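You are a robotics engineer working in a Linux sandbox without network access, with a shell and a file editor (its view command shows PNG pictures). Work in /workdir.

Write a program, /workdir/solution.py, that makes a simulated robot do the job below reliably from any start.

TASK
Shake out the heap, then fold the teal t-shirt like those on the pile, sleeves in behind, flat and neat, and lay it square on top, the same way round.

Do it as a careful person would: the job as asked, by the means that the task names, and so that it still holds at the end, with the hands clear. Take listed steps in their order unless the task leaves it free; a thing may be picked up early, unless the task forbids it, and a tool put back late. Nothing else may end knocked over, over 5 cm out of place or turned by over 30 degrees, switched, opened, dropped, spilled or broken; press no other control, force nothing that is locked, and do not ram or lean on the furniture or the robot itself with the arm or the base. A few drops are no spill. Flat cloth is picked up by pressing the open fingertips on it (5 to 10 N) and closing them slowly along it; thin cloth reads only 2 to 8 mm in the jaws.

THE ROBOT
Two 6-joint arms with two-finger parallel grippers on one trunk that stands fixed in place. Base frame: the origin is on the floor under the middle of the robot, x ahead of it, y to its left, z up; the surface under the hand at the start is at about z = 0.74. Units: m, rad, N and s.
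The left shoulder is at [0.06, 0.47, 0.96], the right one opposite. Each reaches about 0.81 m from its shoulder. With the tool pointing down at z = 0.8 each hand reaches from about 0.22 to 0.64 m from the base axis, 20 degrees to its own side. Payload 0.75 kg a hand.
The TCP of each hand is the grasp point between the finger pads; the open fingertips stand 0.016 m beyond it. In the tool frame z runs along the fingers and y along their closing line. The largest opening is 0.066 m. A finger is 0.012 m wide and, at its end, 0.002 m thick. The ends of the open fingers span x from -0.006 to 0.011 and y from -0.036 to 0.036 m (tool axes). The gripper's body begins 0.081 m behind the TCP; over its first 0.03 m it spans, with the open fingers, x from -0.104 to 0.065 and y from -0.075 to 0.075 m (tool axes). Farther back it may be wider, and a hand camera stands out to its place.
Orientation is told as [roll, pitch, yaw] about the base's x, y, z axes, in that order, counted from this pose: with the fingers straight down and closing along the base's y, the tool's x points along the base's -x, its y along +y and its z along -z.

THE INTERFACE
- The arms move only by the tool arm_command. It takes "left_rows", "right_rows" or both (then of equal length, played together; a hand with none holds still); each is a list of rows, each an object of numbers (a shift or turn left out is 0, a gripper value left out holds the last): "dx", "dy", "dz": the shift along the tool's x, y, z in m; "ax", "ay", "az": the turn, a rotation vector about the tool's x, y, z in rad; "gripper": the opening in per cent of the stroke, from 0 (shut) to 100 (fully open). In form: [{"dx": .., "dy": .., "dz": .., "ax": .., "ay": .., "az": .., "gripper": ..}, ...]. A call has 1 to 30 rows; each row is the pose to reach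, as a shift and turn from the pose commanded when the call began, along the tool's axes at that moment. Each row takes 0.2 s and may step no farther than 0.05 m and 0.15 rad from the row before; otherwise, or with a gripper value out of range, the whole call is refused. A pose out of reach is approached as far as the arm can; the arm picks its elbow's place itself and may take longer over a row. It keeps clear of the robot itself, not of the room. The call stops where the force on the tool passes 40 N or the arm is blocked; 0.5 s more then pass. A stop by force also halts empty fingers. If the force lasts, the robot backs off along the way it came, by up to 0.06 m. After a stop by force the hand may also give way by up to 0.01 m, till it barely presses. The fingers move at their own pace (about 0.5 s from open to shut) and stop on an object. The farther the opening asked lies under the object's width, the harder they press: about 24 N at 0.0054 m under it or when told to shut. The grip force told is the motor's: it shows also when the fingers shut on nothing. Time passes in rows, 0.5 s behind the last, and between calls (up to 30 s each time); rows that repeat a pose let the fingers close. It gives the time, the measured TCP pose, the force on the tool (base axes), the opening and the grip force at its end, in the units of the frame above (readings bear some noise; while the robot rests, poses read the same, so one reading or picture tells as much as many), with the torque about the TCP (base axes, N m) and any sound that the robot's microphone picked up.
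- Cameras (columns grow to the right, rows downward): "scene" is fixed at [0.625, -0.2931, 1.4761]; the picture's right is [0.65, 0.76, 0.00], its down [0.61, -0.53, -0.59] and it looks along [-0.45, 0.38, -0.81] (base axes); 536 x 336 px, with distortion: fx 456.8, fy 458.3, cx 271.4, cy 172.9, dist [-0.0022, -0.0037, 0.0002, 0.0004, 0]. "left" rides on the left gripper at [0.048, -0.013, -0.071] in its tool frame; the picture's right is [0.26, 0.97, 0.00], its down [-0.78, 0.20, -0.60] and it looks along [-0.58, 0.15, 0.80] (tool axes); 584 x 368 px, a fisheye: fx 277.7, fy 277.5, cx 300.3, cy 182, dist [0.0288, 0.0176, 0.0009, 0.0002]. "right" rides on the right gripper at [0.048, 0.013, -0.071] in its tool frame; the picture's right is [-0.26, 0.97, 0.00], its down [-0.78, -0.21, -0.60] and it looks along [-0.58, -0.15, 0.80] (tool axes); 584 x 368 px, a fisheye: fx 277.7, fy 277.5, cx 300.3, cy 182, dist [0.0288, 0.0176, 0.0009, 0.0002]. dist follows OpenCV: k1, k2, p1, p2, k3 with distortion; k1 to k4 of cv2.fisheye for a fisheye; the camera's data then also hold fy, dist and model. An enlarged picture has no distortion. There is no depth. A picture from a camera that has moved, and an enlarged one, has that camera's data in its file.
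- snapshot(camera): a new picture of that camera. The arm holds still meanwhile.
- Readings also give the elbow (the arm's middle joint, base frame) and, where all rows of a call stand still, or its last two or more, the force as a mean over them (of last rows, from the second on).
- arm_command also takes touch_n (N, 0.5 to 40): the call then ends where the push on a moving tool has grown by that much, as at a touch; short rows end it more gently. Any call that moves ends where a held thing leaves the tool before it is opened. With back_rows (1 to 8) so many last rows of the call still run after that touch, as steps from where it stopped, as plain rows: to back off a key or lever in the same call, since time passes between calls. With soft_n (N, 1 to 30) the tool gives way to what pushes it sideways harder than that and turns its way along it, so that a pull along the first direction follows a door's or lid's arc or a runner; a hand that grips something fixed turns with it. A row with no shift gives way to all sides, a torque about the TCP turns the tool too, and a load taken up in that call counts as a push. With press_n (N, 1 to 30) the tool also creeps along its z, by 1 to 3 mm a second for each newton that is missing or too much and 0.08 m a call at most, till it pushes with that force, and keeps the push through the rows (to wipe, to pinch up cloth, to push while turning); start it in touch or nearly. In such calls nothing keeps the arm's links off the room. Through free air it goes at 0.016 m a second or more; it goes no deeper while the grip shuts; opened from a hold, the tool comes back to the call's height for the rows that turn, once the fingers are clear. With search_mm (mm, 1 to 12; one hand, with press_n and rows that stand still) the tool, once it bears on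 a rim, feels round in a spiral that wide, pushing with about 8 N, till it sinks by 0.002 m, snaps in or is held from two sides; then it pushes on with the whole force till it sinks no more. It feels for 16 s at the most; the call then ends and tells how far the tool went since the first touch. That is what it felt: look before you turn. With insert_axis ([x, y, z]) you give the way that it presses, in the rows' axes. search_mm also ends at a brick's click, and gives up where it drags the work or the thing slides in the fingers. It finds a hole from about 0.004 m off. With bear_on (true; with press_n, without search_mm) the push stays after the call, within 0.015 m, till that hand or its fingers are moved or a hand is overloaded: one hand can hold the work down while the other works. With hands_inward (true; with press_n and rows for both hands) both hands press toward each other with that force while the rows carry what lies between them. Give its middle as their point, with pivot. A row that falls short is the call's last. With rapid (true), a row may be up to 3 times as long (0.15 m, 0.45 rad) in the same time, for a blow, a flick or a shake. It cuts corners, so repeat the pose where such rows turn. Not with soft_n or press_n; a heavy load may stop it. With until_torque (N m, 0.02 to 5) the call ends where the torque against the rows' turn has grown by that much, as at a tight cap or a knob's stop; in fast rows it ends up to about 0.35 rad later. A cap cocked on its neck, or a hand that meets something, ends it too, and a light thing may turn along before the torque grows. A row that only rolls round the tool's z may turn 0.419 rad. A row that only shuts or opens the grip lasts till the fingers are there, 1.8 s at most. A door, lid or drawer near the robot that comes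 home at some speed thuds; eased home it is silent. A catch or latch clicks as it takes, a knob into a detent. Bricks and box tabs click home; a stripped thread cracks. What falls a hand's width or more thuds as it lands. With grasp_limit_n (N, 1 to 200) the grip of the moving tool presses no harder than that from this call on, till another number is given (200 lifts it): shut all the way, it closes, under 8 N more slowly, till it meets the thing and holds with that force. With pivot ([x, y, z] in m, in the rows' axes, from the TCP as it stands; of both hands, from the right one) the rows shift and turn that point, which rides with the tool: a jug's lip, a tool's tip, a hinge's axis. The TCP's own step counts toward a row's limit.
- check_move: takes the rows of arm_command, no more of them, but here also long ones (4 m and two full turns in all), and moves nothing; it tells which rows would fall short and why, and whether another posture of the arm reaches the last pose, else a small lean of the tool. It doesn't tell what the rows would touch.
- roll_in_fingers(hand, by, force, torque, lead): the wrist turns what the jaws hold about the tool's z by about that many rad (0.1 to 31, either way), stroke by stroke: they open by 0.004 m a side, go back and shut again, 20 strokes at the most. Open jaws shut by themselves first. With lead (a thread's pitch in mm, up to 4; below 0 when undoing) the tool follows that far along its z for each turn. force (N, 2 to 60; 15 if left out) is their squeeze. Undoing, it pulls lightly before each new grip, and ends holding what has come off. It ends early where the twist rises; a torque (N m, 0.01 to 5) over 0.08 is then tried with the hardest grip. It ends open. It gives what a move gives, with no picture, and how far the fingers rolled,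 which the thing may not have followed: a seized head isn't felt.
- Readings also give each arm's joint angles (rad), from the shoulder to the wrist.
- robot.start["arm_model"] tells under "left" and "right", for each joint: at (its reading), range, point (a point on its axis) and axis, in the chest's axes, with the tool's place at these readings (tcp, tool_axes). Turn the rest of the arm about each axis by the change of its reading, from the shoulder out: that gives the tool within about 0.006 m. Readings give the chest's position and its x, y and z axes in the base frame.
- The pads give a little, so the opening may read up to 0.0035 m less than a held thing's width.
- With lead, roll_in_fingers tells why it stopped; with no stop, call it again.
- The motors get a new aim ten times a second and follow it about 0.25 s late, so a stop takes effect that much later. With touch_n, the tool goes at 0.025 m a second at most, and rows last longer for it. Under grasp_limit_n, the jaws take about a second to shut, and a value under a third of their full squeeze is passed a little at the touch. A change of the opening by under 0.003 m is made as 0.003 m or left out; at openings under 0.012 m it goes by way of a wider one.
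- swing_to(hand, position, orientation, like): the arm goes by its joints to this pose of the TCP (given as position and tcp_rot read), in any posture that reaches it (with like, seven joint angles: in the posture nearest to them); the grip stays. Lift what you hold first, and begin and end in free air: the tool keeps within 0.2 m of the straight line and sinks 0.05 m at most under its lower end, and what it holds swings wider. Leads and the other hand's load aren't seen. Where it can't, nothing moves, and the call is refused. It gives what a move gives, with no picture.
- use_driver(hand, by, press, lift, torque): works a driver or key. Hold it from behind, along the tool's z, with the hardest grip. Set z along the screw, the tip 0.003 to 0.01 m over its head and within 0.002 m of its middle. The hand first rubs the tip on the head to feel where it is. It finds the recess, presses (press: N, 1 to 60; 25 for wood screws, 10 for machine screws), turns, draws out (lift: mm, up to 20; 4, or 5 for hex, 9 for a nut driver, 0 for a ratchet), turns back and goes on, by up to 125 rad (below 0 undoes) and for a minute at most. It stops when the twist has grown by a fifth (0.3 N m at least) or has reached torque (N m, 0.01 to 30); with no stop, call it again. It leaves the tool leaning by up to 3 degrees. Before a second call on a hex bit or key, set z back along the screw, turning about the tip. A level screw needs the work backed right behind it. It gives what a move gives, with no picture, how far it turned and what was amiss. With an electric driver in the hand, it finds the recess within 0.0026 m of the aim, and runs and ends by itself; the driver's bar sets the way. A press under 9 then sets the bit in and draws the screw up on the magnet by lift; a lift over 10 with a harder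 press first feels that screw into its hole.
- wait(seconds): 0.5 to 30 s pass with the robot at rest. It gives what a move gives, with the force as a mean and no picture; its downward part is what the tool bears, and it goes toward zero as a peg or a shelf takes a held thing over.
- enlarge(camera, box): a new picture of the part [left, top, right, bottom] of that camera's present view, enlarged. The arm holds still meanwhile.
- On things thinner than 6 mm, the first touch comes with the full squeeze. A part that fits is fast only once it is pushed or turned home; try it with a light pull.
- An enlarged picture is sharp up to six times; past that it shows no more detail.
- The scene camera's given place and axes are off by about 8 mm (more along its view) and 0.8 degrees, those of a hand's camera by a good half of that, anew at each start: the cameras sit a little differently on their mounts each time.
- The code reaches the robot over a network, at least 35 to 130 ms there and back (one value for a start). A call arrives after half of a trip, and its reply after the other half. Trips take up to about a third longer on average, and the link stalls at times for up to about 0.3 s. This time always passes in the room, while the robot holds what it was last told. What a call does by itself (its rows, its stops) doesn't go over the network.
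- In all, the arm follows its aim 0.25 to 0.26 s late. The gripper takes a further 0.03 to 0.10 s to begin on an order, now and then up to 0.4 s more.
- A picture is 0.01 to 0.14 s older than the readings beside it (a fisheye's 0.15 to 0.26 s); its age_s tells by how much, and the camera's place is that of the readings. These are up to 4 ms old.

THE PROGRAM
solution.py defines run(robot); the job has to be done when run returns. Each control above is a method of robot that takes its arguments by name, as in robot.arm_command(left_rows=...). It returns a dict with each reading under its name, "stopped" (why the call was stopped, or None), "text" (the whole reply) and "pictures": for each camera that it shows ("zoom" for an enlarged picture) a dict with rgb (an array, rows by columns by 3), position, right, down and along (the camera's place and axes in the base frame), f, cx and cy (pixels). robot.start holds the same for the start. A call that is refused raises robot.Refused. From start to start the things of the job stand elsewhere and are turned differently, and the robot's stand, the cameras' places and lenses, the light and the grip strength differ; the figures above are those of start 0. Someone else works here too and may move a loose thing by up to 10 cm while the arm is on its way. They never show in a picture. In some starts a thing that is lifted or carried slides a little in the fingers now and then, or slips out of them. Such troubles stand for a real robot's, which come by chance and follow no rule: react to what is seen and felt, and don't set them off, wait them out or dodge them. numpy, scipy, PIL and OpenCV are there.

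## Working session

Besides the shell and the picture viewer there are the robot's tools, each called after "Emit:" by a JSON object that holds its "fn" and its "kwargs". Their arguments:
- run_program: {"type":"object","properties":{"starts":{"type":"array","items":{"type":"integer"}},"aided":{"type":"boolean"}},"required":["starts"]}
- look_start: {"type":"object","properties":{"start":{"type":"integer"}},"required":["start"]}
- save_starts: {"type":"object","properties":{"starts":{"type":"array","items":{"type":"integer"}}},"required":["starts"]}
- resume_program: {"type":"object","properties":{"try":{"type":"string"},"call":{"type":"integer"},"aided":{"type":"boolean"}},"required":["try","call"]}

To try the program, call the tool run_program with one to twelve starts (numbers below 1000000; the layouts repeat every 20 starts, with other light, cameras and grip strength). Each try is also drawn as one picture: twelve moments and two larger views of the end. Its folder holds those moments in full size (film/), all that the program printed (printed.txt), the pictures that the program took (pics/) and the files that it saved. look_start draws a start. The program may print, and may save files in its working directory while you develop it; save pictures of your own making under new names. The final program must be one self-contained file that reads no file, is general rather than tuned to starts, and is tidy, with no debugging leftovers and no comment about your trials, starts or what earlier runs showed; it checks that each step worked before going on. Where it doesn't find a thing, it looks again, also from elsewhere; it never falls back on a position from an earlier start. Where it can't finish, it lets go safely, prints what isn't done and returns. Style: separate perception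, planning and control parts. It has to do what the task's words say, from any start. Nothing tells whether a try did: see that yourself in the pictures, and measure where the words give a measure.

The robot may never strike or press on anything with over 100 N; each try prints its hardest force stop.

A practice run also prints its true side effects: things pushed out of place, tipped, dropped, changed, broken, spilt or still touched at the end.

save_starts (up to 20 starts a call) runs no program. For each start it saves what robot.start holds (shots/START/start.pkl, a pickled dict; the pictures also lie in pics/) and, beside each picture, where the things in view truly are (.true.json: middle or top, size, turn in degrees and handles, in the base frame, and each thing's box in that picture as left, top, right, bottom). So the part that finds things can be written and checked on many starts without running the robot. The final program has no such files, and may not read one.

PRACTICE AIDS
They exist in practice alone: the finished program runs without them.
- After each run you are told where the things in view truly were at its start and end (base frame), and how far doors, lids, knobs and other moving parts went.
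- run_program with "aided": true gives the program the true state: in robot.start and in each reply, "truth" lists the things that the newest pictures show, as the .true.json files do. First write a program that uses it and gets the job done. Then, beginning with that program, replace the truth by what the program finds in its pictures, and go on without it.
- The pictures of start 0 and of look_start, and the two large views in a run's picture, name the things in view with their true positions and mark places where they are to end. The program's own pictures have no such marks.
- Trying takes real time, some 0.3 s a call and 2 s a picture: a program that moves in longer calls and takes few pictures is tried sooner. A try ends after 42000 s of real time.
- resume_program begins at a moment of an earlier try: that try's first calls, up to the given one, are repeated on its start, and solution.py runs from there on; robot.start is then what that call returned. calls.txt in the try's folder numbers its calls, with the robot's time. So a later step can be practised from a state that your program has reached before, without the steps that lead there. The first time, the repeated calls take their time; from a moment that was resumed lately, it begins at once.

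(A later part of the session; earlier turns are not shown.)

```bash
cd /workdir; cat src/20_shirt.py
```

```text
# ======================================================================================
# Perception: the pile and the shirt
# ======================================================================================

TABLE = Grid((0.15, 0.95), (-0.68, 0.56), 0.002)
SIDES = (1, -1)  # left and right of a heading


class Frame:
    """A place on the table with a heading. Its coordinates run ahead and to the left."""

    def __init__(self, origin, angle):
        self.origin, self.angle = np.array(origin, float), float(wrap(angle))
        self.axes = np.array([direction(angle), normal(direction(angle))])

    def world(self, local):
        return self.origin + np.asarray(local, float) @ self.axes

    def local(self, world):
        return (np.asarray(world, float) - self.origin) @ self.axes.T


class Block(Frame):
    """A folded shirt or a pile of them, heading the way of its collar."""

    def __init__(self, origin, angle, length, width, height=0.0):
        super().__init__(origin, angle)
        self.length, self.width, self.height = length, width, height

    def corners(self, margin=0.0):
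        half = np.array([self.length, self.width]) / 2 + margin
        return self.world(half * [[1, 1], [1, -1], [-1, -1], [-1, 1]])

    def clearance(self, points):
        """How far the points lie outside the edges; negative inside."""
        beyond = np.abs(self.local(points)) - np.array([self.length, self.width]) / 2
        return np.linalg.norm(np.maximum(beyond, 0), axis=-1) + np.minimum(beyond.max(-1), 0)


def resample(polyline, step):
    run = np.append(0, np.cumsum(np.linalg.norm(np.diff(polyline, axis=0), axis=1)))
    return np.stack([np.interp(np.arange(0, run[-1], step), run, column) for column in polyline.T], 1)


def teal_cells(views, grid, height):
    """The cells that are teal in every view that sees them, on a level above the table."""
    teal, seen = np.ones(grid.shape, bool), np.zeros(grid.shape, bool)
    for view in views:
        colours, detail = view.plan(grid, height)
        teal &= is_teal(cv2.GaussianBlur(colours, (0, 0), 1)) | (detail <= 0)
        seen |= detail > 0
    return teal & seen


def regions(grid, cells, smallest=0.008):
    """The connected regions of some size, with their holes filled, the largest first."""
    solid = grid.morph(ndimage.binary_fill_holes(grid.morph(cells, cv2.MORPH_CLOSE, 0.002)), cv2.MORPH_OPEN, 0.005)
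    labels, count = ndimage.label(solid)
    found = [labels == label for label in range(1, count + 1)]
    return sorted((region for region in found if grid.area(region) > smallest), key=lambda r: -r.sum())


class Cloth:
    """A region of teal cloth with its outline, which runs anticlockwise, and its print."""

    STEP = 0.002

    def __init__(self, grid, region, teal):
        self.grid, self.region = grid, region
        self.area, self.centre = grid.area(region), grid.xy[region].mean(0)
        rough = ndimage.gaussian_filter1d(grid.outline(region), 0.002 / grid.step, axis=0, mode="wrap")
        if cv2.contourArea(rough.astype(np.float32), oriented=True) < 0:
            rough = rough[::-1]
        self.outline = resample(np.vstack([rough, rough[:1]]), self.STEP)
        self.depth = grid.step * (ndimage.distance_transform_edt(region) - ndimage.distance_transform_edt(~region))
        self.printed = grid.xy[grid.morph(~teal & (self.depth > 0.006), cv2.MORPH_OPEN, 0.003)]
        self.print_area = len(self.printed) * grid.step ** 2

    def extreme(self, way):
        return self.outline[np.argmax(self.outline @ way)]

    def farthest_from(self, point):
        return self.outline[np.argmax(np.linalg.norm(self.outline - point, axis=1))]

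    def inset(self, point, distance):
        """The point moved from the outline into the cloth around it."""
        cells = self.grid.xy[self.region]
        near = cells[np.linalg.norm(cells - point, axis=1) < 0.04]
        return point + distance * unit(near.mean(0) - point)

    def as_block(self, collar_way):
        """The rectangle that the outline follows, heading as near to collar_way as it can."""
        centre, _, degrees = cv2.minAreaRect(self.outline.astype(np.float32) * 1000)
        angle = heading(collar_way) + wrap(np.radians(degrees) - heading(collar_way), np.pi / 2)
        start = [*np.array(centre) / 1000, angle, *np.ptp(Frame((0, 0), angle).local(self.outline), axis=0)]
        fit = least_squares(lambda v: Block(v[:2], *v[2:]).clearance(self.outline), start,
                            loss="cauchy", f_scale=0.005).x
        peaks = Frame(fit[:2], fit[2]).local(self.outline)[:, 0].max() - fit[3] / 2
        return Block(fit[:2] + direction(fit[2]) * peaks / 2, fit[2], fit[3] + peaks, fit[4])

    def edges(self, frame, start, end):
        """How far to the left of the frame's axis its two edges lie between two places along it."""
        ahead, left = frame.local(self.grid.xy[self.region]).T
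        slices = [left[np.abs(ahead - place) < 0.003] for place in np.linspace(start, end, 5)]
        slices = [part for part in slices if len(part)] or [np.zeros(1)]
        return {side: side * float(np.median([np.max(side * part) for part in slices])) for side in SIDES}


def height_of(views, point):
    """The height above the table at which two views agree on the markings about the point."""
    grid = Grid(point[0] + np.array([-0.05, 0.05]), point[1] + np.array([-0.05, 0.05]), 0.002)
    heights = np.arange(0.0, 0.13, 0.002)
    return float(heights[np.argmax([
        cv2.matchTemplate(*(view.plan(grid, height)[0] for view in views[:2]), cv2.TM_CCOEFF_NORMED)[0, 0]
        for height in heights])])


def find_pile(views, known=None):
    """The pile of folded shirts where it lies free, else None; with known, the one like it."""
    teal = teal_cells(views, TABLE, known.height if known else 0.03)
    found = []
    for region in regions(TABLE, teal, 0.02):
        cloth = Cloth(TABLE, region, teal)
        if cloth.print_area < 0.0008:
            continue
        pile = cloth.as_block(cloth.centre - cloth.printed.mean(0))
        misfit = np.percentile(np.abs(pile.clearance(cloth.outline)), 70)
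        if known is None and misfit < 0.01:
            pile.height = height_of(views, cloth.printed.mean(0))
            found.append((misfit, pile))
        elif misfit < 0.01 and max(abs(pile.length - known.length), abs(pile.width - known.width)) < 0.015:
            pile.height = known.height
            found.append((np.linalg.norm(pile.origin - known.origin), pile))
    score, pile = min(found, key=lambda item: item[0], default=(np.inf, None))
    return pile if score < 0.15 else None


def find_cloth(views, grid, height, pile=None):
    """The largest region of teal cloth, beside the pile if that is given, or None."""
    teal = teal_cells(views, grid, height)
    found = regions(grid, teal & ~grid.fill(pile.corners(0.015)) if pile else teal)
    return Cloth(grid, found[0], teal) if found else None


# The flat shirt, from the middle between the collar's peaks: ahead is where the collar points.
NECKLINE = np.array([[-0.008, 0.0], [-0.007, 0.025], [-0.003, 0.044], [0.0, 0.052], [-0.016, 0.064]])
SHOULDER = np.array([[-0.016, 0.064], [-0.046, 0.132]])
ARMHOLE = np.array([[-0.052, 0.132], [-0.085, 0.128], [-0.122, 0.131], [-0.157, 0.142]])
BACK_COLLAR = np.array([[-0.022, 0.0], [-0.021, 0.025], [-0.017, 0.045]])
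FRONT_COLLAR = np.array([[-0.062, 0.0], [-0.058, 0.022], [-0.047, 0.042], [-0.03, 0.055]])
SIDE = np.array([[-0.22, 0.153], [-0.425, 0.145]])
HEM = np.array([[-0.43, 0.0], [-0.43, 0.135]])
CHEST = np.array([-0.16, 0.0])


def on_side(part, side):
    return np.asarray(part) * [1, side]


def both_sides(part, step):
    return np.vstack([resample(on_side(part, side), step) for side in SIDES])


class Stitching:
    """How much each spot of the cloth looks like a seam, for each way that it may run."""

    WAYS = 12

    def __init__(self, views, cloth):
        self.grid = cloth.grid
        inner = (cloth.depth > 0.003).astype(np.float32)
        rows, columns = self.grid.step * np.mgrid[-22:23, -22:23]
        strength = np.zeros((self.WAYS, *self.grid.shape), np.float32)
        for view in views:
            colours, detail = view.plan(self.grid, 0.005)
            valid = inner * cv2.erode((is_teal(colours) & (detail > 0)).astype(np.uint8), np.ones((5, 5), np.uint8))
            if valid.sum() < 1000:
                continue
            shade = np.log(colours[..., 1:].sum(-1, dtype=np.float32) + 8)
            mean = cv2.GaussianBlur(shade * valid, (0, 0), 2.5) / (cv2.GaussianBlur(valid, (0, 0), 2.5) + 1e-3)
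            relief = np.clip(shade - mean, -0.05, 0.05) * valid
            waves = []
            for way in map(direction, np.arange(self.WAYS) * np.pi / self.WAYS):
                along, across = rows * way[0] + columns * way[1], columns * way[0] - rows * way[1]
                kernel = np.exp(-(along / 0.011) ** 2 - (across / 0.006) ** 2 + 2j * np.pi * across / 0.0055)
                waves.append(np.hypot(*(cv2.filter2D(relief, -1, part) for part in (kernel.real, kernel.imag))))
            strength = np.maximum(strength, waves / np.median(np.array(waves)[:, valid > 0]))
        self.seam = np.array([cv2.dilate(np.clip((s - 3) / 3, 0, 1), self.grid.disc(0.005)) for s in strength])

    def along(self, curves):
        """The share of each curve (its points along the last axis but one) that follows a seam."""
        steps = np.gradient(curves, axis=-2)
        ways = np.round(np.arctan2(steps[..., 1], steps[..., 0]) * self.WAYS / np.pi).astype(int) % self.WAYS
        cells = np.clip(np.round(self.grid.cells(curves)).astype(int), 0, np.array(self.grid.shape) - 1)
        return self.seam[ways, cells[..., 0], cells[..., 1]].mean(-1)


def fit_pattern(pattern, pieces):
    """Lays the pattern on each piece: a function that carries other points along, turns, misfits."""
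    model, data = pattern @ [1, 1j], pieces @ [1, 1j]
    middle, middles = model.mean(), data.mean(1, keepdims=True)
    turns = np.exp(1j * np.angle((data - middles) @ np.conj(model - middle)))[:, None]

    def carry(points):
        moved = middles + turns * (points @ [1, 1j] - middle)
        return np.stack([moved.real, moved.imag], -1)

    return carry, np.angle(turns[:, 0]), np.sqrt(np.mean(np.sum((carry(pattern) - pieces) ** 2, -1), 1))


class Yoke(Frame):
    """The stretch of the outline that looks most like the collar between both shoulders."""

    def __init__(self, cloth, stitching):
        outline, count = cloth.outline, len(cloth.outline)
        half = resample(np.vstack([NECKLINE, SHOULDER[1:]]), cloth.STEP)

        def fit(indices):
            pattern = half[np.abs(indices)] * np.stack([np.ones(len(indices)), np.sign(indices)], 1)
            return fit_pattern(pattern, outline[(np.arange(count)[:, None] + indices) % count])

        carry, angles, misfit = fit(np.arange(-40, 41))
        back, front = (np.mean([stitching.along(carry(resample(on_side(collar, side), 0.004))) for side in SIDES], 0)
                       for collar in (BACK_COLLAR, FRONT_COLLAR))
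        terms = {"neck": np.clip(1.5 - misfit / 0.004, -1, 1), "collar": np.maximum(back, front)}
        for side in SIDES:
            carry_side, side_angles, side_misfit = fit(side * np.arange(34, len(half)))
            armhole = resample(on_side(ARMHOLE, side), 0.004)
            terms["armhole", side] = np.max([stitching.along(carry_side(armhole + [0, shift] + np.outer(
                armhole[:, 0] - armhole[0, 0], [0, slant]))) for shift in (-0.016, -0.008, 0, 0.008)
                for slant in (-0.3, -0.15, 0, 0.15, 0.3)], 0)
            terms["shoulder", side] = -np.clip((wrap(side_angles - angles) / 0.7) ** 2
                                               + (side_misfit / 0.008) ** 2, 0, 0.7)
        scores = sum(terms.values())
        best = int(np.argmax(scores))
        super().__init__(carry(np.zeros((1, 2)))[best, 0], angles[best])
        self.score, self.scores, self.terms = float(scores[best]), scores, {k: v[best] for k, v in terms.items()}
        self.front_collar, self.back_collar = front[best], back[best]
        self.shoulders = [cloth.inset(outline[(best + side * 68) % count], 0.016) for side in SIDES]


class Flat(Frame):
    """The flat shirt's pattern laid over the cloth, and how well each of its edges is met."""

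    PARTS = {"shoulders": np.vstack([NECKLINE, SHOULDER[1:]]), "sides": SIDE, "hem": HEM}

    def __init__(self, cloth, stitching):
        parts = {name: both_sides(part, 0.01) for name, part in self.PARTS.items()}
        pattern = np.vstack(list(parts.values()))

        def gaps(values, points=pattern):
            return cloth.grid.sample(cloth.depth, Frame(values[:2], values[2]).world(points))

        def seams(values):
            frame = Frame(values[:2], values[2])
            return np.mean([max(stitching.along(frame.world(resample(on_side(ARMHOLE, side), 0.004) + [0, shift]))
                                for shift in (-0.016, -0.008, 0, 0.008, 0.016)) for side in SIDES])

        fits = [least_squares(gaps, [*cloth.centre + 0.21 * direction(angle), angle], loss="cauchy", f_scale=0.008,
                              x_scale=[1, 1, 5], max_nfev=25).x for angle in np.arange(12) * np.pi / 6]
        best = max(fits, key=lambda v: np.mean(1 / (1 + (gaps(v) / 0.01) ** 2)) + 0.3 * seams(v))
        super().__init__(best[:2], best[2])
        self.met = {name: float(np.mean(np.abs(gaps(best, points)) < 0.015)) for name, points in parts.items()}
        self.seams = float(seams(best))
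        corners = [cloth.extreme(self.axes.T @ [-1, side]) for side in SIDES]
        self.hem_width = float(np.linalg.norm(corners[0] - corners[1]))
        self.hem = [corner + self.axes.T @ [0.016, -0.02 * side] for corner, side in zip(corners, SIDES)]
        self.shoulders = [cloth.inset(cloth.outline[np.argmin(np.linalg.norm(
            cloth.outline - self.world([-0.04, 0.124 * side]), axis=1))], 0.016) for side in SIDES]


class Shirt:
    """What one look tells of the unfolded shirt."""

    def __init__(self, views, cloth):
        stitching = Stitching(views, cloth)
        self.cloth, self.yoke, self.flat = cloth, Yoke(cloth, stitching), Flat(cloth, stitching)
        self.lies_flat = cloth.area > 0.105 and self.flat.met["sides"] > 0.7 and self.flat.seams > 0.3
        self.shows_hem = self.lies_flat and self.flat.met["hem"] > 0.6 and self.flat.hem_width > 0.245
        self.shows_yoke = cloth.area > 0.055 and self.yoke.score > 1.75
        self.frame = self.flat if self.lies_flat else self.yoke
        on_chest = np.sum(np.linalg.norm(cloth.printed - self.frame.world(CHEST), axis=1) < 0.07)
        self.face_up = on_chest * cloth.grid.step ** 2 > 0.0012 or (
            not self.lies_flat and self.yoke.front_collar > self.yoke.back_collar)

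    def is_smooth(self, strict=True):
        """Whether it lies face down with all its edges in place."""
        collar_out = self.yoke.terms["neck"] > 0.4 and np.linalg.norm(self.yoke.origin - self.flat.origin) < 0.02
        return (self.shows_hem and not self.face_up and (collar_out or not strict)
                and min(self.flat.met.values()) > (0.85 if strict else 0.7))
```

```bash
cd /workdir; cat src/30_plan.py
```

```text
# ======================================================================================
# Planning
# ======================================================================================

TABLE_EDGE = 0.235  # no hand works nearer to the robot than this
HANGS = {"ends": 0.28, "shoulders": 0.375, "hem": 0.415}  # how far the shirt hangs from each hold
OUTER = {"left": 1, "right": -1}  # each hand's own side, as the robot faces


def distance_from_shoulder(hand, point):
    return float(np.linalg.norm(np.asarray(point)[:2] - LINKAGE[hand].shoulder[:2]))


def outward(hand, point):
    return heading(np.asarray(point)[:2] - LINKAGE[hand].shoulder[:2])


def pinch_pose(hand, point, yaw, height=0.0):
    """(yaw, axes) that reach the point with both fingertips level, as near to yaw as can be, or None."""
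    tip, leans = above(point, height), np.arange(0.0, 0.76, 0.05)
    choices = [(abs(turn) + 0.6 * abs(lean), yaw + turn, lean)
               for turn in np.arange(-1.5, 1.51, 0.15) for lean in np.append(leans, -leans[1:14])]
    for _, turned, lean in sorted(choices):
        axes = tool_axes(turned, lean)
        wrist = tip - axes[:, 2] * Linkage.HAND
        if wrist[0] > TABLE_EDGE and LINKAGE[hand].reaches(tip - 0.008 * UP, axes):
            return turned, axes
    return None


def grip_for_turn(hand, start, end, turn):
    """The pinch at start that can be turned and set down at end with the least twist and strain."""
    def cost(grip):
        last = pinch_pose(hand, end, grip[0] + turn) or (outward(hand, end), TOOL_DOWN)
        wrists = np.array([grip[0] - outward(hand, start), last[0] - outward(hand, end)])
        leans = np.arccos(np.clip([-grip[1][2, 2], -last[1][2, 2]], -1, 1))
        return abs(last[0] - grip[0] - turn) + 0.3 * leans.sum() + 0.12 * wrists @ wrists

    grips = (pinch_pose(hand, start, outward(hand, start) + yaw) for yaw in np.arange(-1.8, 1.9, 0.3))
    return min(filter(None, grips), key=cost, default=None)


def can_pinch(hand, point, pile):
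    return point[0] > TABLE_EDGE + 0.008 and distance_from_shoulder(hand, point) < 0.716 and pile.clearance(point) > 0.03


def pinchable_near(hand, point, cloth, pile, within):
    """The spot of cloth nearest to the point that the hand can pinch, or None."""
    spots = cloth.grid.xy[cloth.depth > 0.008][::3]
    spots = np.vstack([point, spots[np.linalg.norm(spots - point, axis=1) < within]])
    return next((spot for spot in spots[np.argsort(np.linalg.norm(spots - point, axis=1))]
                 if can_pinch(hand, spot, pile)), None)


def free_lane(pile):
    """How far to the left the table is free of the pile."""
    return float(np.clip(pile.corners()[:, 1].min() - 0.035, 0.05, 0.15))


def choose_site(pile):
    """Where to spread the shirt, collar to the robot: in reach, clear of the pile, turned like it."""
    left_edge = resample(np.array([[-0.06, -0.21], [-0.18, -0.22], [-0.2, -0.16], [-0.43, -0.15]]), 0.01)

    def cost(site):
        reach = max(distance_from_shoulder(hand, site.world([-0.385, -0.05 * OUTER[hand]])) for hand in HANDS)
        room = pile.clearance(site.world(left_edge)).min()
        turn = wrap(site.angle - np.pi)
        return (30 * max(0, reach - 0.715) + 10 * max(0, 0.03 - room) + reach
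                + 0.2 * abs(turn - 0.4 * pile.angle) + 0.5 * turn ** 2)

    return min((Frame((TABLE_EDGE + 0.05 * abs(turn), y), np.pi + turn) for y in np.arange(-0.2, 0.05, 0.005)
                for turn in np.arange(-0.3, 0.31, 0.02)), key=cost)


def facing(points):
    """The heading of one who holds the two points, the left one in the left hand."""
    return wrap(heading(points["left"] - points["right"]) - np.pi / 2)


def line_points(centre, angle, span):
    return {hand: np.asarray(centre) + OUTER[hand] * span / 2 * normal(direction(angle)) for hand in HANDS}


class Lay:
    """A two-handed lay: where to take the shirt, and where the line between the hands comes down.

    The hands end facing angle; they come down forward (lead 1) or backward (lead -1), the shirt trailing.
    """

    def __init__(self, hold, points, centre, angle, lead):
        self.hold, self.points, self.centre, self.angle, self.lead = hold, points, np.array(centre), angle, lead
        self.first_angle = facing(points)
        self.span = float(np.linalg.norm(points["left"] - points["right"]))
        ends = line_points(centre, angle, self.span)
        self.grips = {hand: grip_for_turn(hand, points[hand], ends[hand], angle - self.first_angle) for hand in HANDS}

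    def poses(self, centre, angle, height):
        return {hand: (above(point, height), tool_axes(self.grips[hand][0] + angle - self.first_angle))
                for hand, point in line_points(centre, angle, self.span).items()}

    def lift(self):
        """Waypoints from the table to where the shirt hangs free."""
        start = np.mean(list(self.points.values()), 0)
        hang = np.array([0.43, np.clip(self.centre[1], -0.2, -0.06)])
        angle = float(np.clip(self.angle, -0.6, 0.6))
        top = max(HANGS[self.hold], 0.36) + 0.09
        return [self.poses(start + share * (hang - start), self.first_angle + share * (angle - self.first_angle), height)
                for share, height in ((0.05, 0.06), (0.55, 0.62 * top), (1.0, top))]

    def descent(self):
        """Waypoints that set the free end on the table and roll the shirt out from there."""
        way, hang = self.lead * direction(self.angle), HANGS[self.hold]
        run = hang - 0.035
        return [self.poses(self.centre - way * back, self.angle, height) for back, height in (
            (run, hang + 0.035), (run, hang - 0.012), (run - 0.06, hang - 0.085), (0.015, 0.03))]

    def landing(self):
        """Where and how each hand sets its grip down: as low as it can reach there."""
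        ends = {}
        for hand, point in line_points(self.centre, self.angle, self.span).items():
            yaw = self.grips[hand][0] + self.angle - self.first_angle
            ends[hand] = next(((above(point, height - 0.003), pose[1]) for height in (0.0, 0.01, 0.02, 0.035)
                               if (pose := pinch_pose(hand, point, yaw, height))), (above(point, 0.04), tool_axes(yaw)))
        return ends


def share_out(places, left_side, cloth, pile):
    """Gives each hand one of two places (left and right of the shirt's heading), or None if it can't be."""
    points = {hand: pinchable_near(hand, places[SIDES.index(left_side * OUTER[hand])], cloth, pile, 0.025)
              for hand in HANDS}
    if any(point is None for point in points.values()) or abs(facing(points)) > 1.9:
        return None
    return points


def plan_lay(shirt, pile):
    """The lay that brings a part-open shirt nearer to lying face down at the site, or None."""
    site, cloth = choose_site(pile), shirt.cloth
    angle = wrap(site.angle - np.pi)
    proper = 1 if shirt.face_up else -1  # the side that the left hand holds to lay it out as wanted
    if shirt.shows_hem and (points := share_out(shirt.flat.hem, proper, cloth, pile)) and abs(facing(points)) < 1.2:
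        return Lay("hem", points, site.world([-0.412, 0]), angle, 1)
    if not (shirt.lies_flat or shirt.shows_yoke):
        return None
    shoulders = (shirt.yoke if shirt.shows_yoke else shirt.flat).shoulders
    forward, backward = (site.world([-0.4, 0]), angle, 1), (site.world([-0.05, 0]), angle, -1)
    if points := share_out(shoulders, proper, cloth, pile):
        return Lay("shoulders", points, *(forward if shirt.face_up else backward))
    if points := share_out(shoulders, -proper, cloth, pile):
        if facing(points) < -1.1:
            return Lay("shoulders", points, *(backward if shirt.face_up else forward))
        return Lay("shoulders", points, (0.4, min(free_lane(pile) - 0.05, 0.04)), 1.5, 1)  # to change hands there
    return None


def plan_diagonal(cloth, head, pile):
    """The lay by both ends of a shirt that was drawn out long from its head, or None if it is too short."""
    tail = cloth.farthest_from(head)
    head = cloth.farthest_from(tail)
    points = {hand: pinchable_near(hand, cloth.inset(end, 0.02), cloth, pile, 0.025)
              for hand, end in zip(HANDS, (tail, head))}
    if np.linalg.norm(tail - head) < 0.38 or any(point is None for point in points.values()):
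        return None
    return Lay("ends", points, (0.54, free_lane(pile) - 0.24), 0.0, 1)


def plan_hang(cloth, head, pile):
    """Where the right hand takes the shirt: the tip farthest from the last grip or from the middle."""
    order = np.argsort(-np.linalg.norm(cloth.outline - (cloth.centre if head is None else head), axis=1))
    for tip in cloth.outline[order[::4]]:
        if can_pinch("right", tip, pile) and can_pinch("right", point := cloth.inset(tip, 0.02), pile):
            return point
    return None


class Roll:
    """A fold that one hand makes by rolling an edge over, low above the cloth."""

    def __init__(self, hand, start, end, yaw, top, last, comb):
        self.hand, self.start, self.end, self.top, self.last, self.comb = hand, start, end, top, last, comb
        first = pinch_pose(hand, start, wrap(yaw, np.pi))
        final = first and pinch_pose(hand, end, first[0], last + 0.01)
        self.possible = final is not None
        self.axes = (first[1], final[1]) if self.possible else None

    def over(self):
        way, length = unit(self.end - self.start), np.linalg.norm(self.end - self.start)
        turn = rot_vector(self.axes[0].T @ self.axes[1])
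        keys = [(0.007, 0.02), (min(0.03, 0.25 * length), 0.9 * self.top), (min(0.065, 0.5 * length), self.top),
                (length - min(0.04, 0.25 * length), 0.75 * self.top), (length - 0.005, self.last)]
        return [(above(self.start + way * run, height), self.axes[0] @ rot_about(turn * run / length))
                for run, height in keys]

    def off(self):
        way = unit(self.end - self.start)
        return [(above(self.end + way * run, height), self.axes[1]) for run, height in (
            (0.003, self.last - 0.002), (self.comb, self.last - 0.003), (self.comb + 0.005, 0.08))]


def hand_for(side):
    """The hand for a side of the shirt whose collar points to the robot."""
    return "right" if side == 1 else "left"


def plan_sleeve(cloth, frame, side, pile):
    """Rolls the shoulder and sleeve of one side onto the back."""
    local = frame.local(cloth.outline)
    tips = cloth.outline[(local[:, 0] > -0.17) & (local[:, 0] < -0.03)]
    tip = tips[np.argmax(frame.local(tips) @ [0.42, 0.91 * side])]
    start = pinchable_near(hand_for(side), cloth.inset(tip, 0.013), cloth, pile, 0.05)
    if start is None:
        return None
    ahead, left = frame.local(start)
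    end = frame.world([ahead, side * (pile.width + 0.034) - left])
    roll = Roll(hand_for(side), start, end, frame.angle, 0.05, 0.02, 0.025)
    return roll if roll.possible else None


def plan_flank(cloth, frame, side, pile):
    """Rolls the lower flank of one side onto the back, as near to the hem as the hand reaches."""
    for ahead in np.arange(-0.39, -0.3, 0.005):
        left = cloth.edges(frame, ahead - 0.005, ahead + 0.005)[side] - 0.008 * side
        start, end = frame.world([ahead, left]), frame.world([ahead, side * (pile.width + 0.014) - left])
        roll = Roll(hand_for(side), start, end, frame.angle, 0.04, 0.015, 0.006)
        if roll.possible:
            return roll
    return None


class Strip(Frame):
    """The shirt with both sides folded in: its middle line, from the collar, and its widths."""

    PLACES = {"shoulders": (-0.06, -0.11), "middle": (-0.19, -0.25), "hem": (-0.35, -0.4)}

    def __init__(self, cloth, flat):
        self.edges = {name: cloth.edges(flat, *place) for name, place in self.PLACES.items()}
        self.widths = {name: edges[1] - edges[-1] for name, edges in self.edges.items()}
        slope, offset = np.polyfit([np.mean(place) for place in self.PLACES.values()],
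                                   [(edges[1] + edges[-1]) / 2 for edges in self.edges.values()], 1)
        ahead = flat.local(cloth.outline)[:, 0]
        super().__init__(flat.world([ahead.max(), offset]), flat.angle + np.arctan(slope))
        self.length = float(np.ptp(ahead))


class Halving:
    """Both hands lift the shoulders and lay them over on the hem."""

    def __init__(self, strip):
        self.strip = strip
        self.axes = {hand: tool_axes(strip.angle - np.pi - OUTER[hand] * np.pi / 2, 0.5) for hand in HANDS}
        self.half = strip.widths["shoulders"] / 2 - 0.014

    def poses(self, keys, spread=0.005):
        return {hand: [(above(self.strip.world([-back, -OUTER[hand] * (self.half + spread)]), height), self.axes[hand])
                       for back, height in keys] for hand in HANDS}

    def approach(self):
        return self.poses([(0.06, 0.14)], 0.04)

    def grips(self):
        return {hand: (path[0][0][:2], path[0][1]) for hand, path in self.poses([(0.038, 0.0)], 0.0).items()}

    def up(self):
        return self.poses([(0.045, 0.03), (0.045, 0.1), (0.045, 0.2)])

    def over(self):
        return self.poses([(0.13, 0.19), (0.24, 0.12), (0.31, 0.055), (0.335, 0.035)])

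    def off(self):
        return self.poses([(0.338, 0.032), (0.36, 0.03), (0.365, 0.09)])

    def away(self):
        return self.poses([(0.27, 0.2)], 0.1)


def clamp_axes(hand, toward, tilt):
    """Fingers toward a heading, tilted from the vertical, one jaw over the other."""
    return rot_z(toward) @ rot_y(-tilt) @ rot_z(OUTER[hand] * np.pi / 2) @ TOOL_DOWN


class Carry:
    """Both hands clamp the sides of the folded shirt and carry it level onto the pile."""

    OPENING = 0.06

    def __init__(self, cloth, packet, pile):
        self.packet, self.pile = packet, pile
        self.turn = wrap(pile.angle - packet.angle)
        self.toward, self.edges = {"left": -np.pi / 2}, {}
        choices = [(3 * max(0, -0.02 - ahead) + 0.1 * abs(toward - 1.5) + 0.05 * tilt, ahead, toward, tilt)
                   for ahead in (-0.015, -0.03, -0.045, -0.06) for toward in np.arange(0.9, 2.0, 0.15)
                   for tilt in (0.8, 0.9, 1.0)]
        best = None
        for cost, ahead, toward, tilt in sorted(choices):
            self.aim(cloth, ahead, toward, tilt)
            self.share = self.right_reach()
            cost += 8 * (1 - self.share) * np.linalg.norm(pile.origin - packet.origin)
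            best = min(best or (np.inf,), (cost, ahead, toward, tilt, self.share))
        self.aim(cloth, *best[1:4])
        self.share = best[4]

    def aim(self, cloth, ahead, toward, tilt):
        self.toward["right"], self.last_tilt = toward, {"left": 0.85, "right": tilt}
        for hand, place in (("left", -0.3 * ahead - 0.008), ("right", ahead)):
            if (hand, place) not in self.edges:
                self.edges[hand, place] = cloth.edges(self.packet, place - 0.015, place + 0.015)[OUTER[hand]]
            self.edges[hand] = np.array([place, self.edges[hand, place]])
        behind = self.packet.world(self.edges["left"] + [0, 0.125])
        self.first_tilt = {"left": 0.78 if self.pile.clearance(behind) > 0.025 else 0.66, "right": 0.78}

    def jaws(self, hand, inside, height, opening):
        """The pose with the lower fingertip so far inside the edge and so high."""
        toward, tilt = self.toward[hand], self.first_tilt[hand]
        middle = self.edges[hand] + direction(toward) * (inside + opening / 2 * np.cos(tilt))
        return (above(self.packet.world(middle), height + opening / 2 * np.sin(tilt)),
                clamp_axes(hand, self.packet.angle + toward, tilt))

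    def pose(self, hand, share, height, tilt=None):
        """The pose of a hand when the shirt has come this share of the way."""
        frame = Frame(self.packet.origin + share * (self.pile.origin - self.packet.origin),
                      self.packet.angle + share * self.turn)
        held = self.edges[hand] + direction(self.toward[hand]) * 0.008
        return (above(frame.world(held), height),
                clamp_axes(hand, frame.angle + self.toward[hand], tilt or self.last_tilt[hand]))

    def right_reach(self):
        """The share of the way that the right hand can go with its wrist well bent."""
        linkage, reached = LINKAGE["right"], 0.0
        if not linkage.reaches(*self.jaws("right", -0.02, -0.002, self.OPENING)):
            return reached
        for share in np.append(np.arange(0.2, 0.71, 0.1), np.arange(0.74, 1.001, 0.02)):
            poses = [self.pose("right", share, self.pile.height + rise) for rise in (0.02, 0.05)]
            if not all(linkage.reaches(*pose) and linkage.inverse(*pose)[4] > 0.22 for pose in poses):
                break
            reached = share
        return reached

    def together(self):
        top = self.pile.height
        return {hand: [self.pose(hand, 0.0, 0.035, self.first_tilt[hand]), self.pose(hand, 0.06, top + 0.04, 0.85)]
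                + [self.pose(hand, share * self.share, top + 0.055) for share in (0.25, 0.6, 0.97)]
                + [self.pose(hand, self.share, top + 0.024)] for hand in HANDS}

    def alone(self):
        """The left hand draws the shirt the rest of the way."""
        top = self.pile.height
        return [self.pose("left", share, top + rise) for share, rise in (
            (0.8 * self.share + 0.2, 0.05), (1.0, 0.04), (1.0, 0.024))]

    def withdrawal(self, hand, share):
        tip, axes = self.pose(hand, share, self.pile.height + 0.024)
        back = -unit(axes[:, 2] * [1, 1, 0])
        return [(tip + back * run + UP * rise, axes) for run, rise in ((0, 0.004), (0.002, 0.005), (0.04, 0.015), (0.08, 0.07))]
```

```bash
cd /workdir; cat src/40_control.py src/45_hands.py
```

```text
# ======================================================================================
# Control
# ======================================================================================

FRICTION_LAG = np.array([0.0034, 0.0107, 0.0075, 0.002, 0.001, 0.006])
STROKE = 0.066


class Arm:
    """What is known of one arm: its calibration, its readings and its last command."""

    def __init__(self, hand):
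        self.hand = hand
        self.linkage = LINKAGE[hand]
        self.offsets = np.zeros(6)  # true joint angles less the readings
        self.mount = np.zeros(6)  # turn and shift of the camera on its mount
        self.lag = np.zeros(6)  # how far the joints trail their aim
        self.joints = self.width = self.force = None
        self.command = None  # the commanded pose, in the terms of the readings
        self.sure = False  # whether the command is known rather than guessed
        self.goal = None  # the true pose that the command stands for

    def read(self, reply):
        self.joints = np.array(reply[self.hand + "_joint angles"])[Linkage.JOINTS]
        self.width = reply[self.hand + "_width"]
        self.force = np.array(reply[self.hand + "_wrist_force"])

    def pose(self):
        return self.linkage.forward(self.joints + self.offsets)

    def tip(self):
        return self.pose()[0]

    def guess_command(self):
        self.command = self.linkage.forward(self.joints - self.linkage.sag(self.joints) + self.lag)
        self.goal = self.pose()

    def commands_for(self, poses):
        """Commands that take the true fingertips through the poses, allowing for sag and friction."""
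        previous, commands = self.linkage.inverse(*self.goal), []
        for pose in poses:
            q = self.linkage.inverse(*pose)
            self.lag = np.clip(self.lag + q - previous, -FRICTION_LAG, FRICTION_LAG)
            previous = q
            commands.append(self.linkage.forward(q - self.offsets - self.linkage.sag(q) + self.lag))
        return commands


def step_between(a, b):
    """Shift of the TCP and turn from the pose a to the pose b, along the axes of a."""
    shift = b[0] - a[0] - TIP * (b[1][:, 2] - a[1][:, 2])
    return a[1].T @ shift, rot_vector(a[1].T @ b[1])


def row_between(a, b):
    return dict(zip(("dx", "dy", "dz", "ax", "ay", "az"), map(float, np.concatenate(step_between(a, b)))))


def pose_between(a, b, share):
    return a[0] + share * (b[0] - a[0]), a[1] @ rot_about(share * step_between(a, b)[1])


def sample_paths(arms, paths, speed, turn_rate):
    """Poses, one a row, that lead the fingertips of the hands through their waypoints in step.

    A waypoint is (fingertip position, tool axes); axes of None keep those before.
    """
    fine = {}
    for hand, waypoints in paths.items():
        tip, axes = arms[hand].goal
        fine[hand] = [(tip, axes)]
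        for next_tip, next_axes in waypoints:
            next_axes = axes if next_axes is None else next_axes
            turn = rot_vector(axes.T @ next_axes)
            for share in np.linspace(0, 1, 13 if len(waypoints) < 6 else 5)[1:]:
                point = tip + share * (next_tip - tip)
                fine[hand].append((point, LINKAGE[hand].lean_to_reach(point, axes @ rot_about(turn * share))))
            tip, axes = np.asarray(next_tip, float), next_axes
    cost = np.max([[max(np.linalg.norm(b[0] - a[0]) / speed,
                        np.linalg.norm(rot_vector(a[1].T @ b[1])) / turn_rate)
                    for a, b in zip(poses, poses[1:])] for poses in fine.values()], axis=0)
    clock = np.append(0, np.cumsum(cost + 1e-9))
    count = max(1, int(np.ceil(clock[-1] / 0.2)))
    places = np.interp(np.arange(1, count + 1) / count * clock[-1], clock, np.arange(len(clock)))
    spans = np.minimum(places.astype(int), len(clock) - 2)
    return {hand: [pose_between(poses[i], poses[i + 1], place - i) for i, place in zip(spans, places)]
            for hand, poses in fine.items()}


class Body:
    """Moves the hands in true base coordinates."""

    def __init__(self, robot):
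        self.robot = robot
        self.arms = {hand: Arm(hand) for hand in HANDS}
        self.read(robot.start)
        for arm in self.arms.values():
            arm.guess_command()

    def read(self, reply):
        for arm in self.arms.values():
            arm.read(reply)

    def send(self, rows, **options):
        """Plays rows; tells whether they ran to their end."""
        reply = self.robot.arm_command(**{hand + "_rows": r for hand, r in rows.items()}, **options)
        self.read(reply)
        whole = not reply["stopped"] and "as far as the arm can" not in reply["text"]
        exact = whole and "press_n" not in options
        for hand in rows:
            arm = self.arms[hand]
            if not (exact and arm.sure):
                arm.guess_command()
            arm.sure = exact and (arm.sure or arm.tip()[2] > TABLE_Z + 0.015)
        return whole

    def play(self, poses, opening=None, rapid=False):
        """Takes the hands through the poses, one a row; a step too long for a row is split."""
        waiting = {hand: self.arms[hand].commands_for(path) for hand, path in poses.items()}
        longest = np.array([0.049, 0.147]) * (3 if rapid else 1)
        while any(waiting.values()):
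            rows = {hand: [] for hand in poses}
            origins = {hand: self.arms[hand].command for hand in poses}
            for _ in range(30):
                if not any(waiting.values()):
                    break
                parts = int(np.ceil(1e-6 + max(
                    np.max(np.linalg.norm(step_between(self.arms[hand].command, queue[0]), axis=1) / longest)
                    for hand, queue in waiting.items())))
                for hand, queue in waiting.items():
                    arm = self.arms[hand]
                    arm.command = queue.pop(0) if parts == 1 else pose_between(arm.command, queue[0], 1 / parts)
                    rows[hand].append(row_between(origins[hand], arm.command))
            for hand in poses:
                self.arms[hand].goal = poses[hand][-1]
                if opening and hand in opening:
                    rows[hand][0]["gripper"] = 100 * opening[hand] / STROKE
            if not self.send(rows, **({"rapid": True} if rapid else {})):
                raise Trouble("an arm was stopped on its way")

    def move(self, paths, speed=0.2, opening=None, rest=0):
        """Leads the fingertips through waypoints, both hands in step, and rests for some rows."""
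        rapid = speed > 0.22
        poses = sample_paths(self.arms, paths, speed, 1.9 if rapid else 0.64)
        self.play({hand: path + [path[-1]] * rest for hand, path in poses.items()}, opening, rapid)

    def travel(self, goals, opening=None, rest=0):
        """Brisk move of empty hands, each by its joints to one pose, never lower than its ends."""
        paths = {}
        for hand, (tip, axes) in goals.items():
            linkage, start = LINKAGE[hand], self.arms[hand].goal
            ends = linkage.inverse(*start), linkage.inverse(tip, linkage.lean_to_reach(tip, axes))
            paths[hand] = [linkage.forward(q) for q in np.linspace(*ends, 9)[1:]]
            for point, _ in paths[hand]:
                point[2] = max(point[2], min(tip[2], start[0][2]))
        self.move(paths, 0.5, opening, rest)

    def grip(self, hands, width, **options):
        self.send({hand: [{"gripper": 100 * width / STROKE}] for hand in hands}, **options)

    def play_gripping(self, poses, widths):
        """Takes the hands through a few close poses, one a row, each with its own opening."""
        rows = {}
        for hand, path in poses.items():
            arm = self.arms[hand]
            commands = arm.commands_for(path)
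            rows[hand] = [dict(row_between(arm.command, command), gripper=100 * width / STROKE)
                          for command, width in zip(commands, widths)]
            arm.command, arm.goal = commands[-1], path[-1]
        self.send(rows)

    def wait(self, seconds):
        self.read(self.robot.wait(seconds=seconds))

    def picture(self, hand, box=None):
        arm = self.arms[hand]
        if box:
            view = View(hand, arm.joints, self.robot.enlarge(camera=hand, box=box)["pictures"]["zoom"])
        else:
            view = View(hand, arm.joints, self.robot.snapshot(camera=hand)["pictures"][hand])
        view.place(arm.offsets, arm.mount)
        return view


class Eyes:
    """Takes the pictures and keeps track of the pile."""

    POSTURES = np.array([
        [0.70, 0.40, 0.70, 0.10, 1.95, 0.66], [0.23, -0.34, 1.33, 0.37, 1.85, 1.88],
        [0.72, 0.50, 1.16, -0.44, 1.21, 2.50], [0.48, 0.62, 1.00, 0.69, 1.43, -0.11],
        [0.95, 0.30, 1.50, -0.46, 0.90, -0.78], [0.57, 0.27, 1.32, 0.00, 1.30, -2.31],
        [0.34, -0.09, 1.80, -0.38, 0.92, -2.00], [0.10, 0.00, 1.40, 0.00, 1.60, -0.60]])
    OVERLOOK = {"left": np.array([0.475, 0.007, 0.533, 0.739, 1.661, 2.305]),
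                "right": np.array([0.672, -0.041, 0.52, 0.46, 1.763, 2.381])}

    def __init__(self, body):
        self.body, self.clear, self.pile = body, {}, None

    def calibrate(self):
        """Finds how the arms and their cameras truly stand, from views of the table."""
        body, views = self.body, []
        body.travel({hand: parked(hand) for hand in HANDS})
        for hand in HANDS:
            own = []
            for joints in [self.OVERLOOK[hand], *self.POSTURES]:
                body.travel({hand: LINKAGE[hand].forward(joints)}, rest=3)
                own.append(body.picture(hand))
            body.travel({hand: parked(hand)})
            self.clear[hand] = clear_of_fingers(own)
            for view in own:
                view.clear = self.clear[hand]
            views += own
        errors, agreeing = calibrate(views)
        for hand, arm in body.arms.items():
            arm.offsets, arm.mount = errors[hand]
            arm.goal = arm.pose()
        return agreeing

    def overlook(self, swing=0.0):
        """Both hands rise for a view of the whole table; the pile is found anew if it lies free."""
        self.body.travel({hand: LINKAGE[hand].forward(self.OVERLOOK[hand] + [swing, 0, 0, 0, 0, 0]) for hand in HANDS},
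                         {hand: STROKE for hand in HANDS}, rest=2)
        views = [self.body.picture(hand) for hand in HANDS]
        for view in views:
            view.clear = self.clear[view.hand]
        self.pile = find_pile(views, self.pile) or self.pile
        return views

    def close_up(self, views, outline, height, pile=None):
        """Enlarged views of what lies within the outline, and the cloth that they show."""
        low, high = outline.min(0) - 0.025, outline.max(0) + 0.025
        corners = np.array([above((x, y), height) for x in (low[0], high[0]) for y in (low[1], high[1])])
        enlarged = [self.body.picture(view.hand, view.box_around(corners)) for view in views]
        for close, wide in zip(enlarged, views):
            close.share_clear(wide)
        return enlarged, find_cloth(enlarged, Grid((low[0], high[0]), (low[1], high[1]), 0.001), height, pile)

    def look(self, height=0.004):
        """Close views of the shirt and the cloth in them; looks from elsewhere if it doesn't show."""
        for swing in (0.0, 0.25, -0.25):
            views = self.overlook(swing)
            rough = self.pile and find_cloth(views, TABLE, height, self.pile)
            if rough:
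                views, cloth = self.close_up(views, rough.outline, height, self.pile)
                if cloth:
                    return views, cloth
        raise Trouble("the shirt or the pile is not to be seen")


def parked(hand):
    return np.array([0.3, 0.45 * OUTER[hand], 1.12]), tool_axes(0.0)


class Hands:
    """Handles cloth."""

    SQUEEZE = 25

    def __init__(self, body):
        self.body = body

    def check_held(self, hands):
        if min(self.body.arms[hand].width for hand in hands) < 0.0007:
            raise Trouble("the cloth is not in the fingers")

    def pinch(self, grips, opening=0.038):
        """Presses the open fingertips on the cloth and shuts them slowly."""
        self.body.travel({hand: (above(point, 0.07), axes) for hand, (point, axes) in grips.items()},
                         {hand: opening for hand in grips})
        self.body.move({hand: [(above(point, -0.003), axes)] for hand, (point, axes) in grips.items()})
        self.body.grip(grips, 0.0, grasp_limit_n=self.SQUEEZE)
        self.check_held(grips)

    def set_down(self, poses):
        """Undoes a pinch: the fingertips open along the table and smooth out the pleat."""
        self.body.move({hand: [pose] for hand, pose in poses.items()}, 0.1)
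        self.body.play_gripping({hand: [(tip - 0.0011 * UP * (row % 2), axes) for row in range(1, 5)]
                                 for hand, (tip, axes) in poses.items()}, np.linspace(0.01, 0.04, 4))
        self.body.move({hand: [(tip + 0.08 * UP, axes)] for hand, (tip, axes) in poses.items()})

    def shake(self, hands, stroke, times):
        poses = {}
        for hand in hands:
            tip, axes = self.body.arms[hand].goal
            poses[hand] = [(tip - UP * drop, LINKAGE[hand].lean_to_reach(tip - UP * drop, axes))
                           for drop in [stroke, stroke, 0, 0] * times]
        self.body.play(poses, rapid=True)

    def stretch(self, most):
        """Draws the hands apart till the cloth between them is taut; gives their distance."""
        arms = self.body.arms
        apart = unit((arms["left"].goal[0] - arms["right"].goal[0]) * [1, 1, 0])
        self.body.play({hand: [(arm.goal[0] + 0.008 * OUTER[hand] * apart, arm.goal[1])] * 2
                        for hand, arm in arms.items()})
        self.body.send({hand: [row_between(arm.command, (arm.command[0] + OUTER[hand] * apart * way, arm.command[1]))
                               for way in np.linspace(0, most / 2, 5)[1:]] for hand, arm in arms.items()}, touch_n=4)
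        for arm in arms.values():
            arm.guess_command()
        self.check_held(HANDS)
        return float(np.linalg.norm(arms["left"].tip() - arms["right"].tip()))

    def hang_out(self, point):
        """The right hand lifts the shirt, shakes it and draws it out long; gives where it lets go."""
        def pose(x, y, height):
            return above((x, y), height), tool_axes(outward("right", (x, y)))

        self.pinch({"right": (point, pinch_pose("right", point, outward("right", point))[1])}, 0.045)
        self.body.move({"right": [pose(*(point + [0.42, -0.1]) / 2, 0.3), pose(0.42, -0.1, 0.66)]}, 0.4)
        self.shake(["right"], 0.1, 2)
        self.check_held(["right"])
        self.body.move({"right": [pose(0.42, 0.0, 0.56), pose(0.42, -0.28, 0.23), pose(0.42, -0.5, 0.025)]}, 0.3)
        self.set_down({"right": pose(0.42, -0.505, 0.002)})
        return np.array([0.42, -0.505])

    def lay_out(self, lay):
        """Both hands lift the shirt, stretch and shake it and lay it out."""
        def follow(waypoints, speed, rest=0):
            self.body.move({hand: [poses[hand] for poses in waypoints] for hand in HANDS}, speed, rest=rest)

        self.pinch({hand: (point, lay.grips[hand][1]) for hand, point in lay.points.items()})
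        lay.span = min(lay.span, 0.42 if lay.hold == "ends" else 0.23)
        follow(lay.lift(), 0.35, rest=1)
        lay.span = self.stretch(0.14 if lay.hold == "ends" else 0.08) - 0.005
        self.shake(HANDS, 0.07, 1 if lay.hold == "hem" else 2)
        follow(lay.descent(), 0.3)
        self.check_held(HANDS)
        self.set_down(lay.landing())

    def roll(self, roll):
        hand = roll.hand
        self.pinch({hand: (roll.start, roll.axes[0])}, 0.035)
        self.body.move({hand: roll.over()}, 0.15, rest=1)
        self.check_held([hand])
        self.body.move({hand: roll.off()}, 0.08, {hand: 0.025})
        self.body.travel({hand: (above((0.4, 0.3 * OUTER[hand]), 0.21), tool_axes(0.0))})

    def halve(self, halving):
        self.body.travel({hand: path[0] for hand, path in halving.approach().items()}, {hand: 0.035 for hand in HANDS})
        self.pinch(halving.grips(), 0.035)
        self.body.move(halving.up(), 0.15, rest=1)
        self.body.move(halving.over(), 0.15, rest=1)
        self.check_held(HANDS)
        self.body.move(halving.off(), 0.08, {hand: 0.025 for hand in HANDS})
        self.body.travel({hand: path[0] for hand, path in halving.away().items()})

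    def clamp(self, carry):
        """Slides the lower fingers under the folded shirt's sides and shuts the upper ones on it."""
        wide = carry.OPENING
        self.body.travel({hand: carry.jaws(hand, -0.02, 0.07, wide) for hand in HANDS}, {hand: wide for hand in HANDS})
        self.body.move({hand: [carry.jaws(hand, inside, -0.002, wide) for inside in (-0.02, 0.008)] for hand in HANDS}, 0.1)
        widths = [0.048, 0.036, 0.024, 0.012]
        self.body.play_gripping({hand: [carry.jaws(hand, 0.008, -0.001, width) for width in widths + widths[-1:]]
                                 for hand in HANDS}, widths + [0.0])
        self.check_held(HANDS)

    def carry(self, carry):
        self.body.move(carry.together(), 0.12, rest=1)
        self.check_held(HANDS)
        if carry.share < 0.99:
            self.body.move({"right": carry.withdrawal("right", carry.share)}, 0.08, {"right": 0.04})
            self.body.move({"left": carry.alone()}, 0.12, rest=1)
        hands = ["left"] if carry.share < 0.99 else HANDS
        self.body.move({hand: carry.withdrawal(hand, 1.0) for hand in hands}, 0.08, {hand: 0.04 for hand in hands})

    def let_go(self):
        """Lowers whatever is held to the table, opens the fingers and lifts them clear."""
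        arms = self.body.arms
        for arm in arms.values():
            arm.guess_command()
        holding = [hand for hand, arm in arms.items() if 0.0007 < arm.width < 0.02 and arm.tip()[2] > TABLE_Z + 0.12]
        if holding:
            middle = np.mean([arms[hand].tip() for hand in holding], 0)
            shift = above((0.45, -0.12), 0.1) - middle
            with contextlib.suppress(Trouble):
                if len(holding) == 1:
                    self.body.travel({hand: parked(hand) for hand in HANDS if hand not in holding})
                self.body.move({hand: [(arms[hand].tip() + shift, None)] for hand in holding})
        self.body.grip(HANDS, 0.04)
        with contextlib.suppress(Trouble):
            self.body.move({hand: [(arm.tip() + 0.08 * UP, None)] for hand, arm in arms.items()})
```

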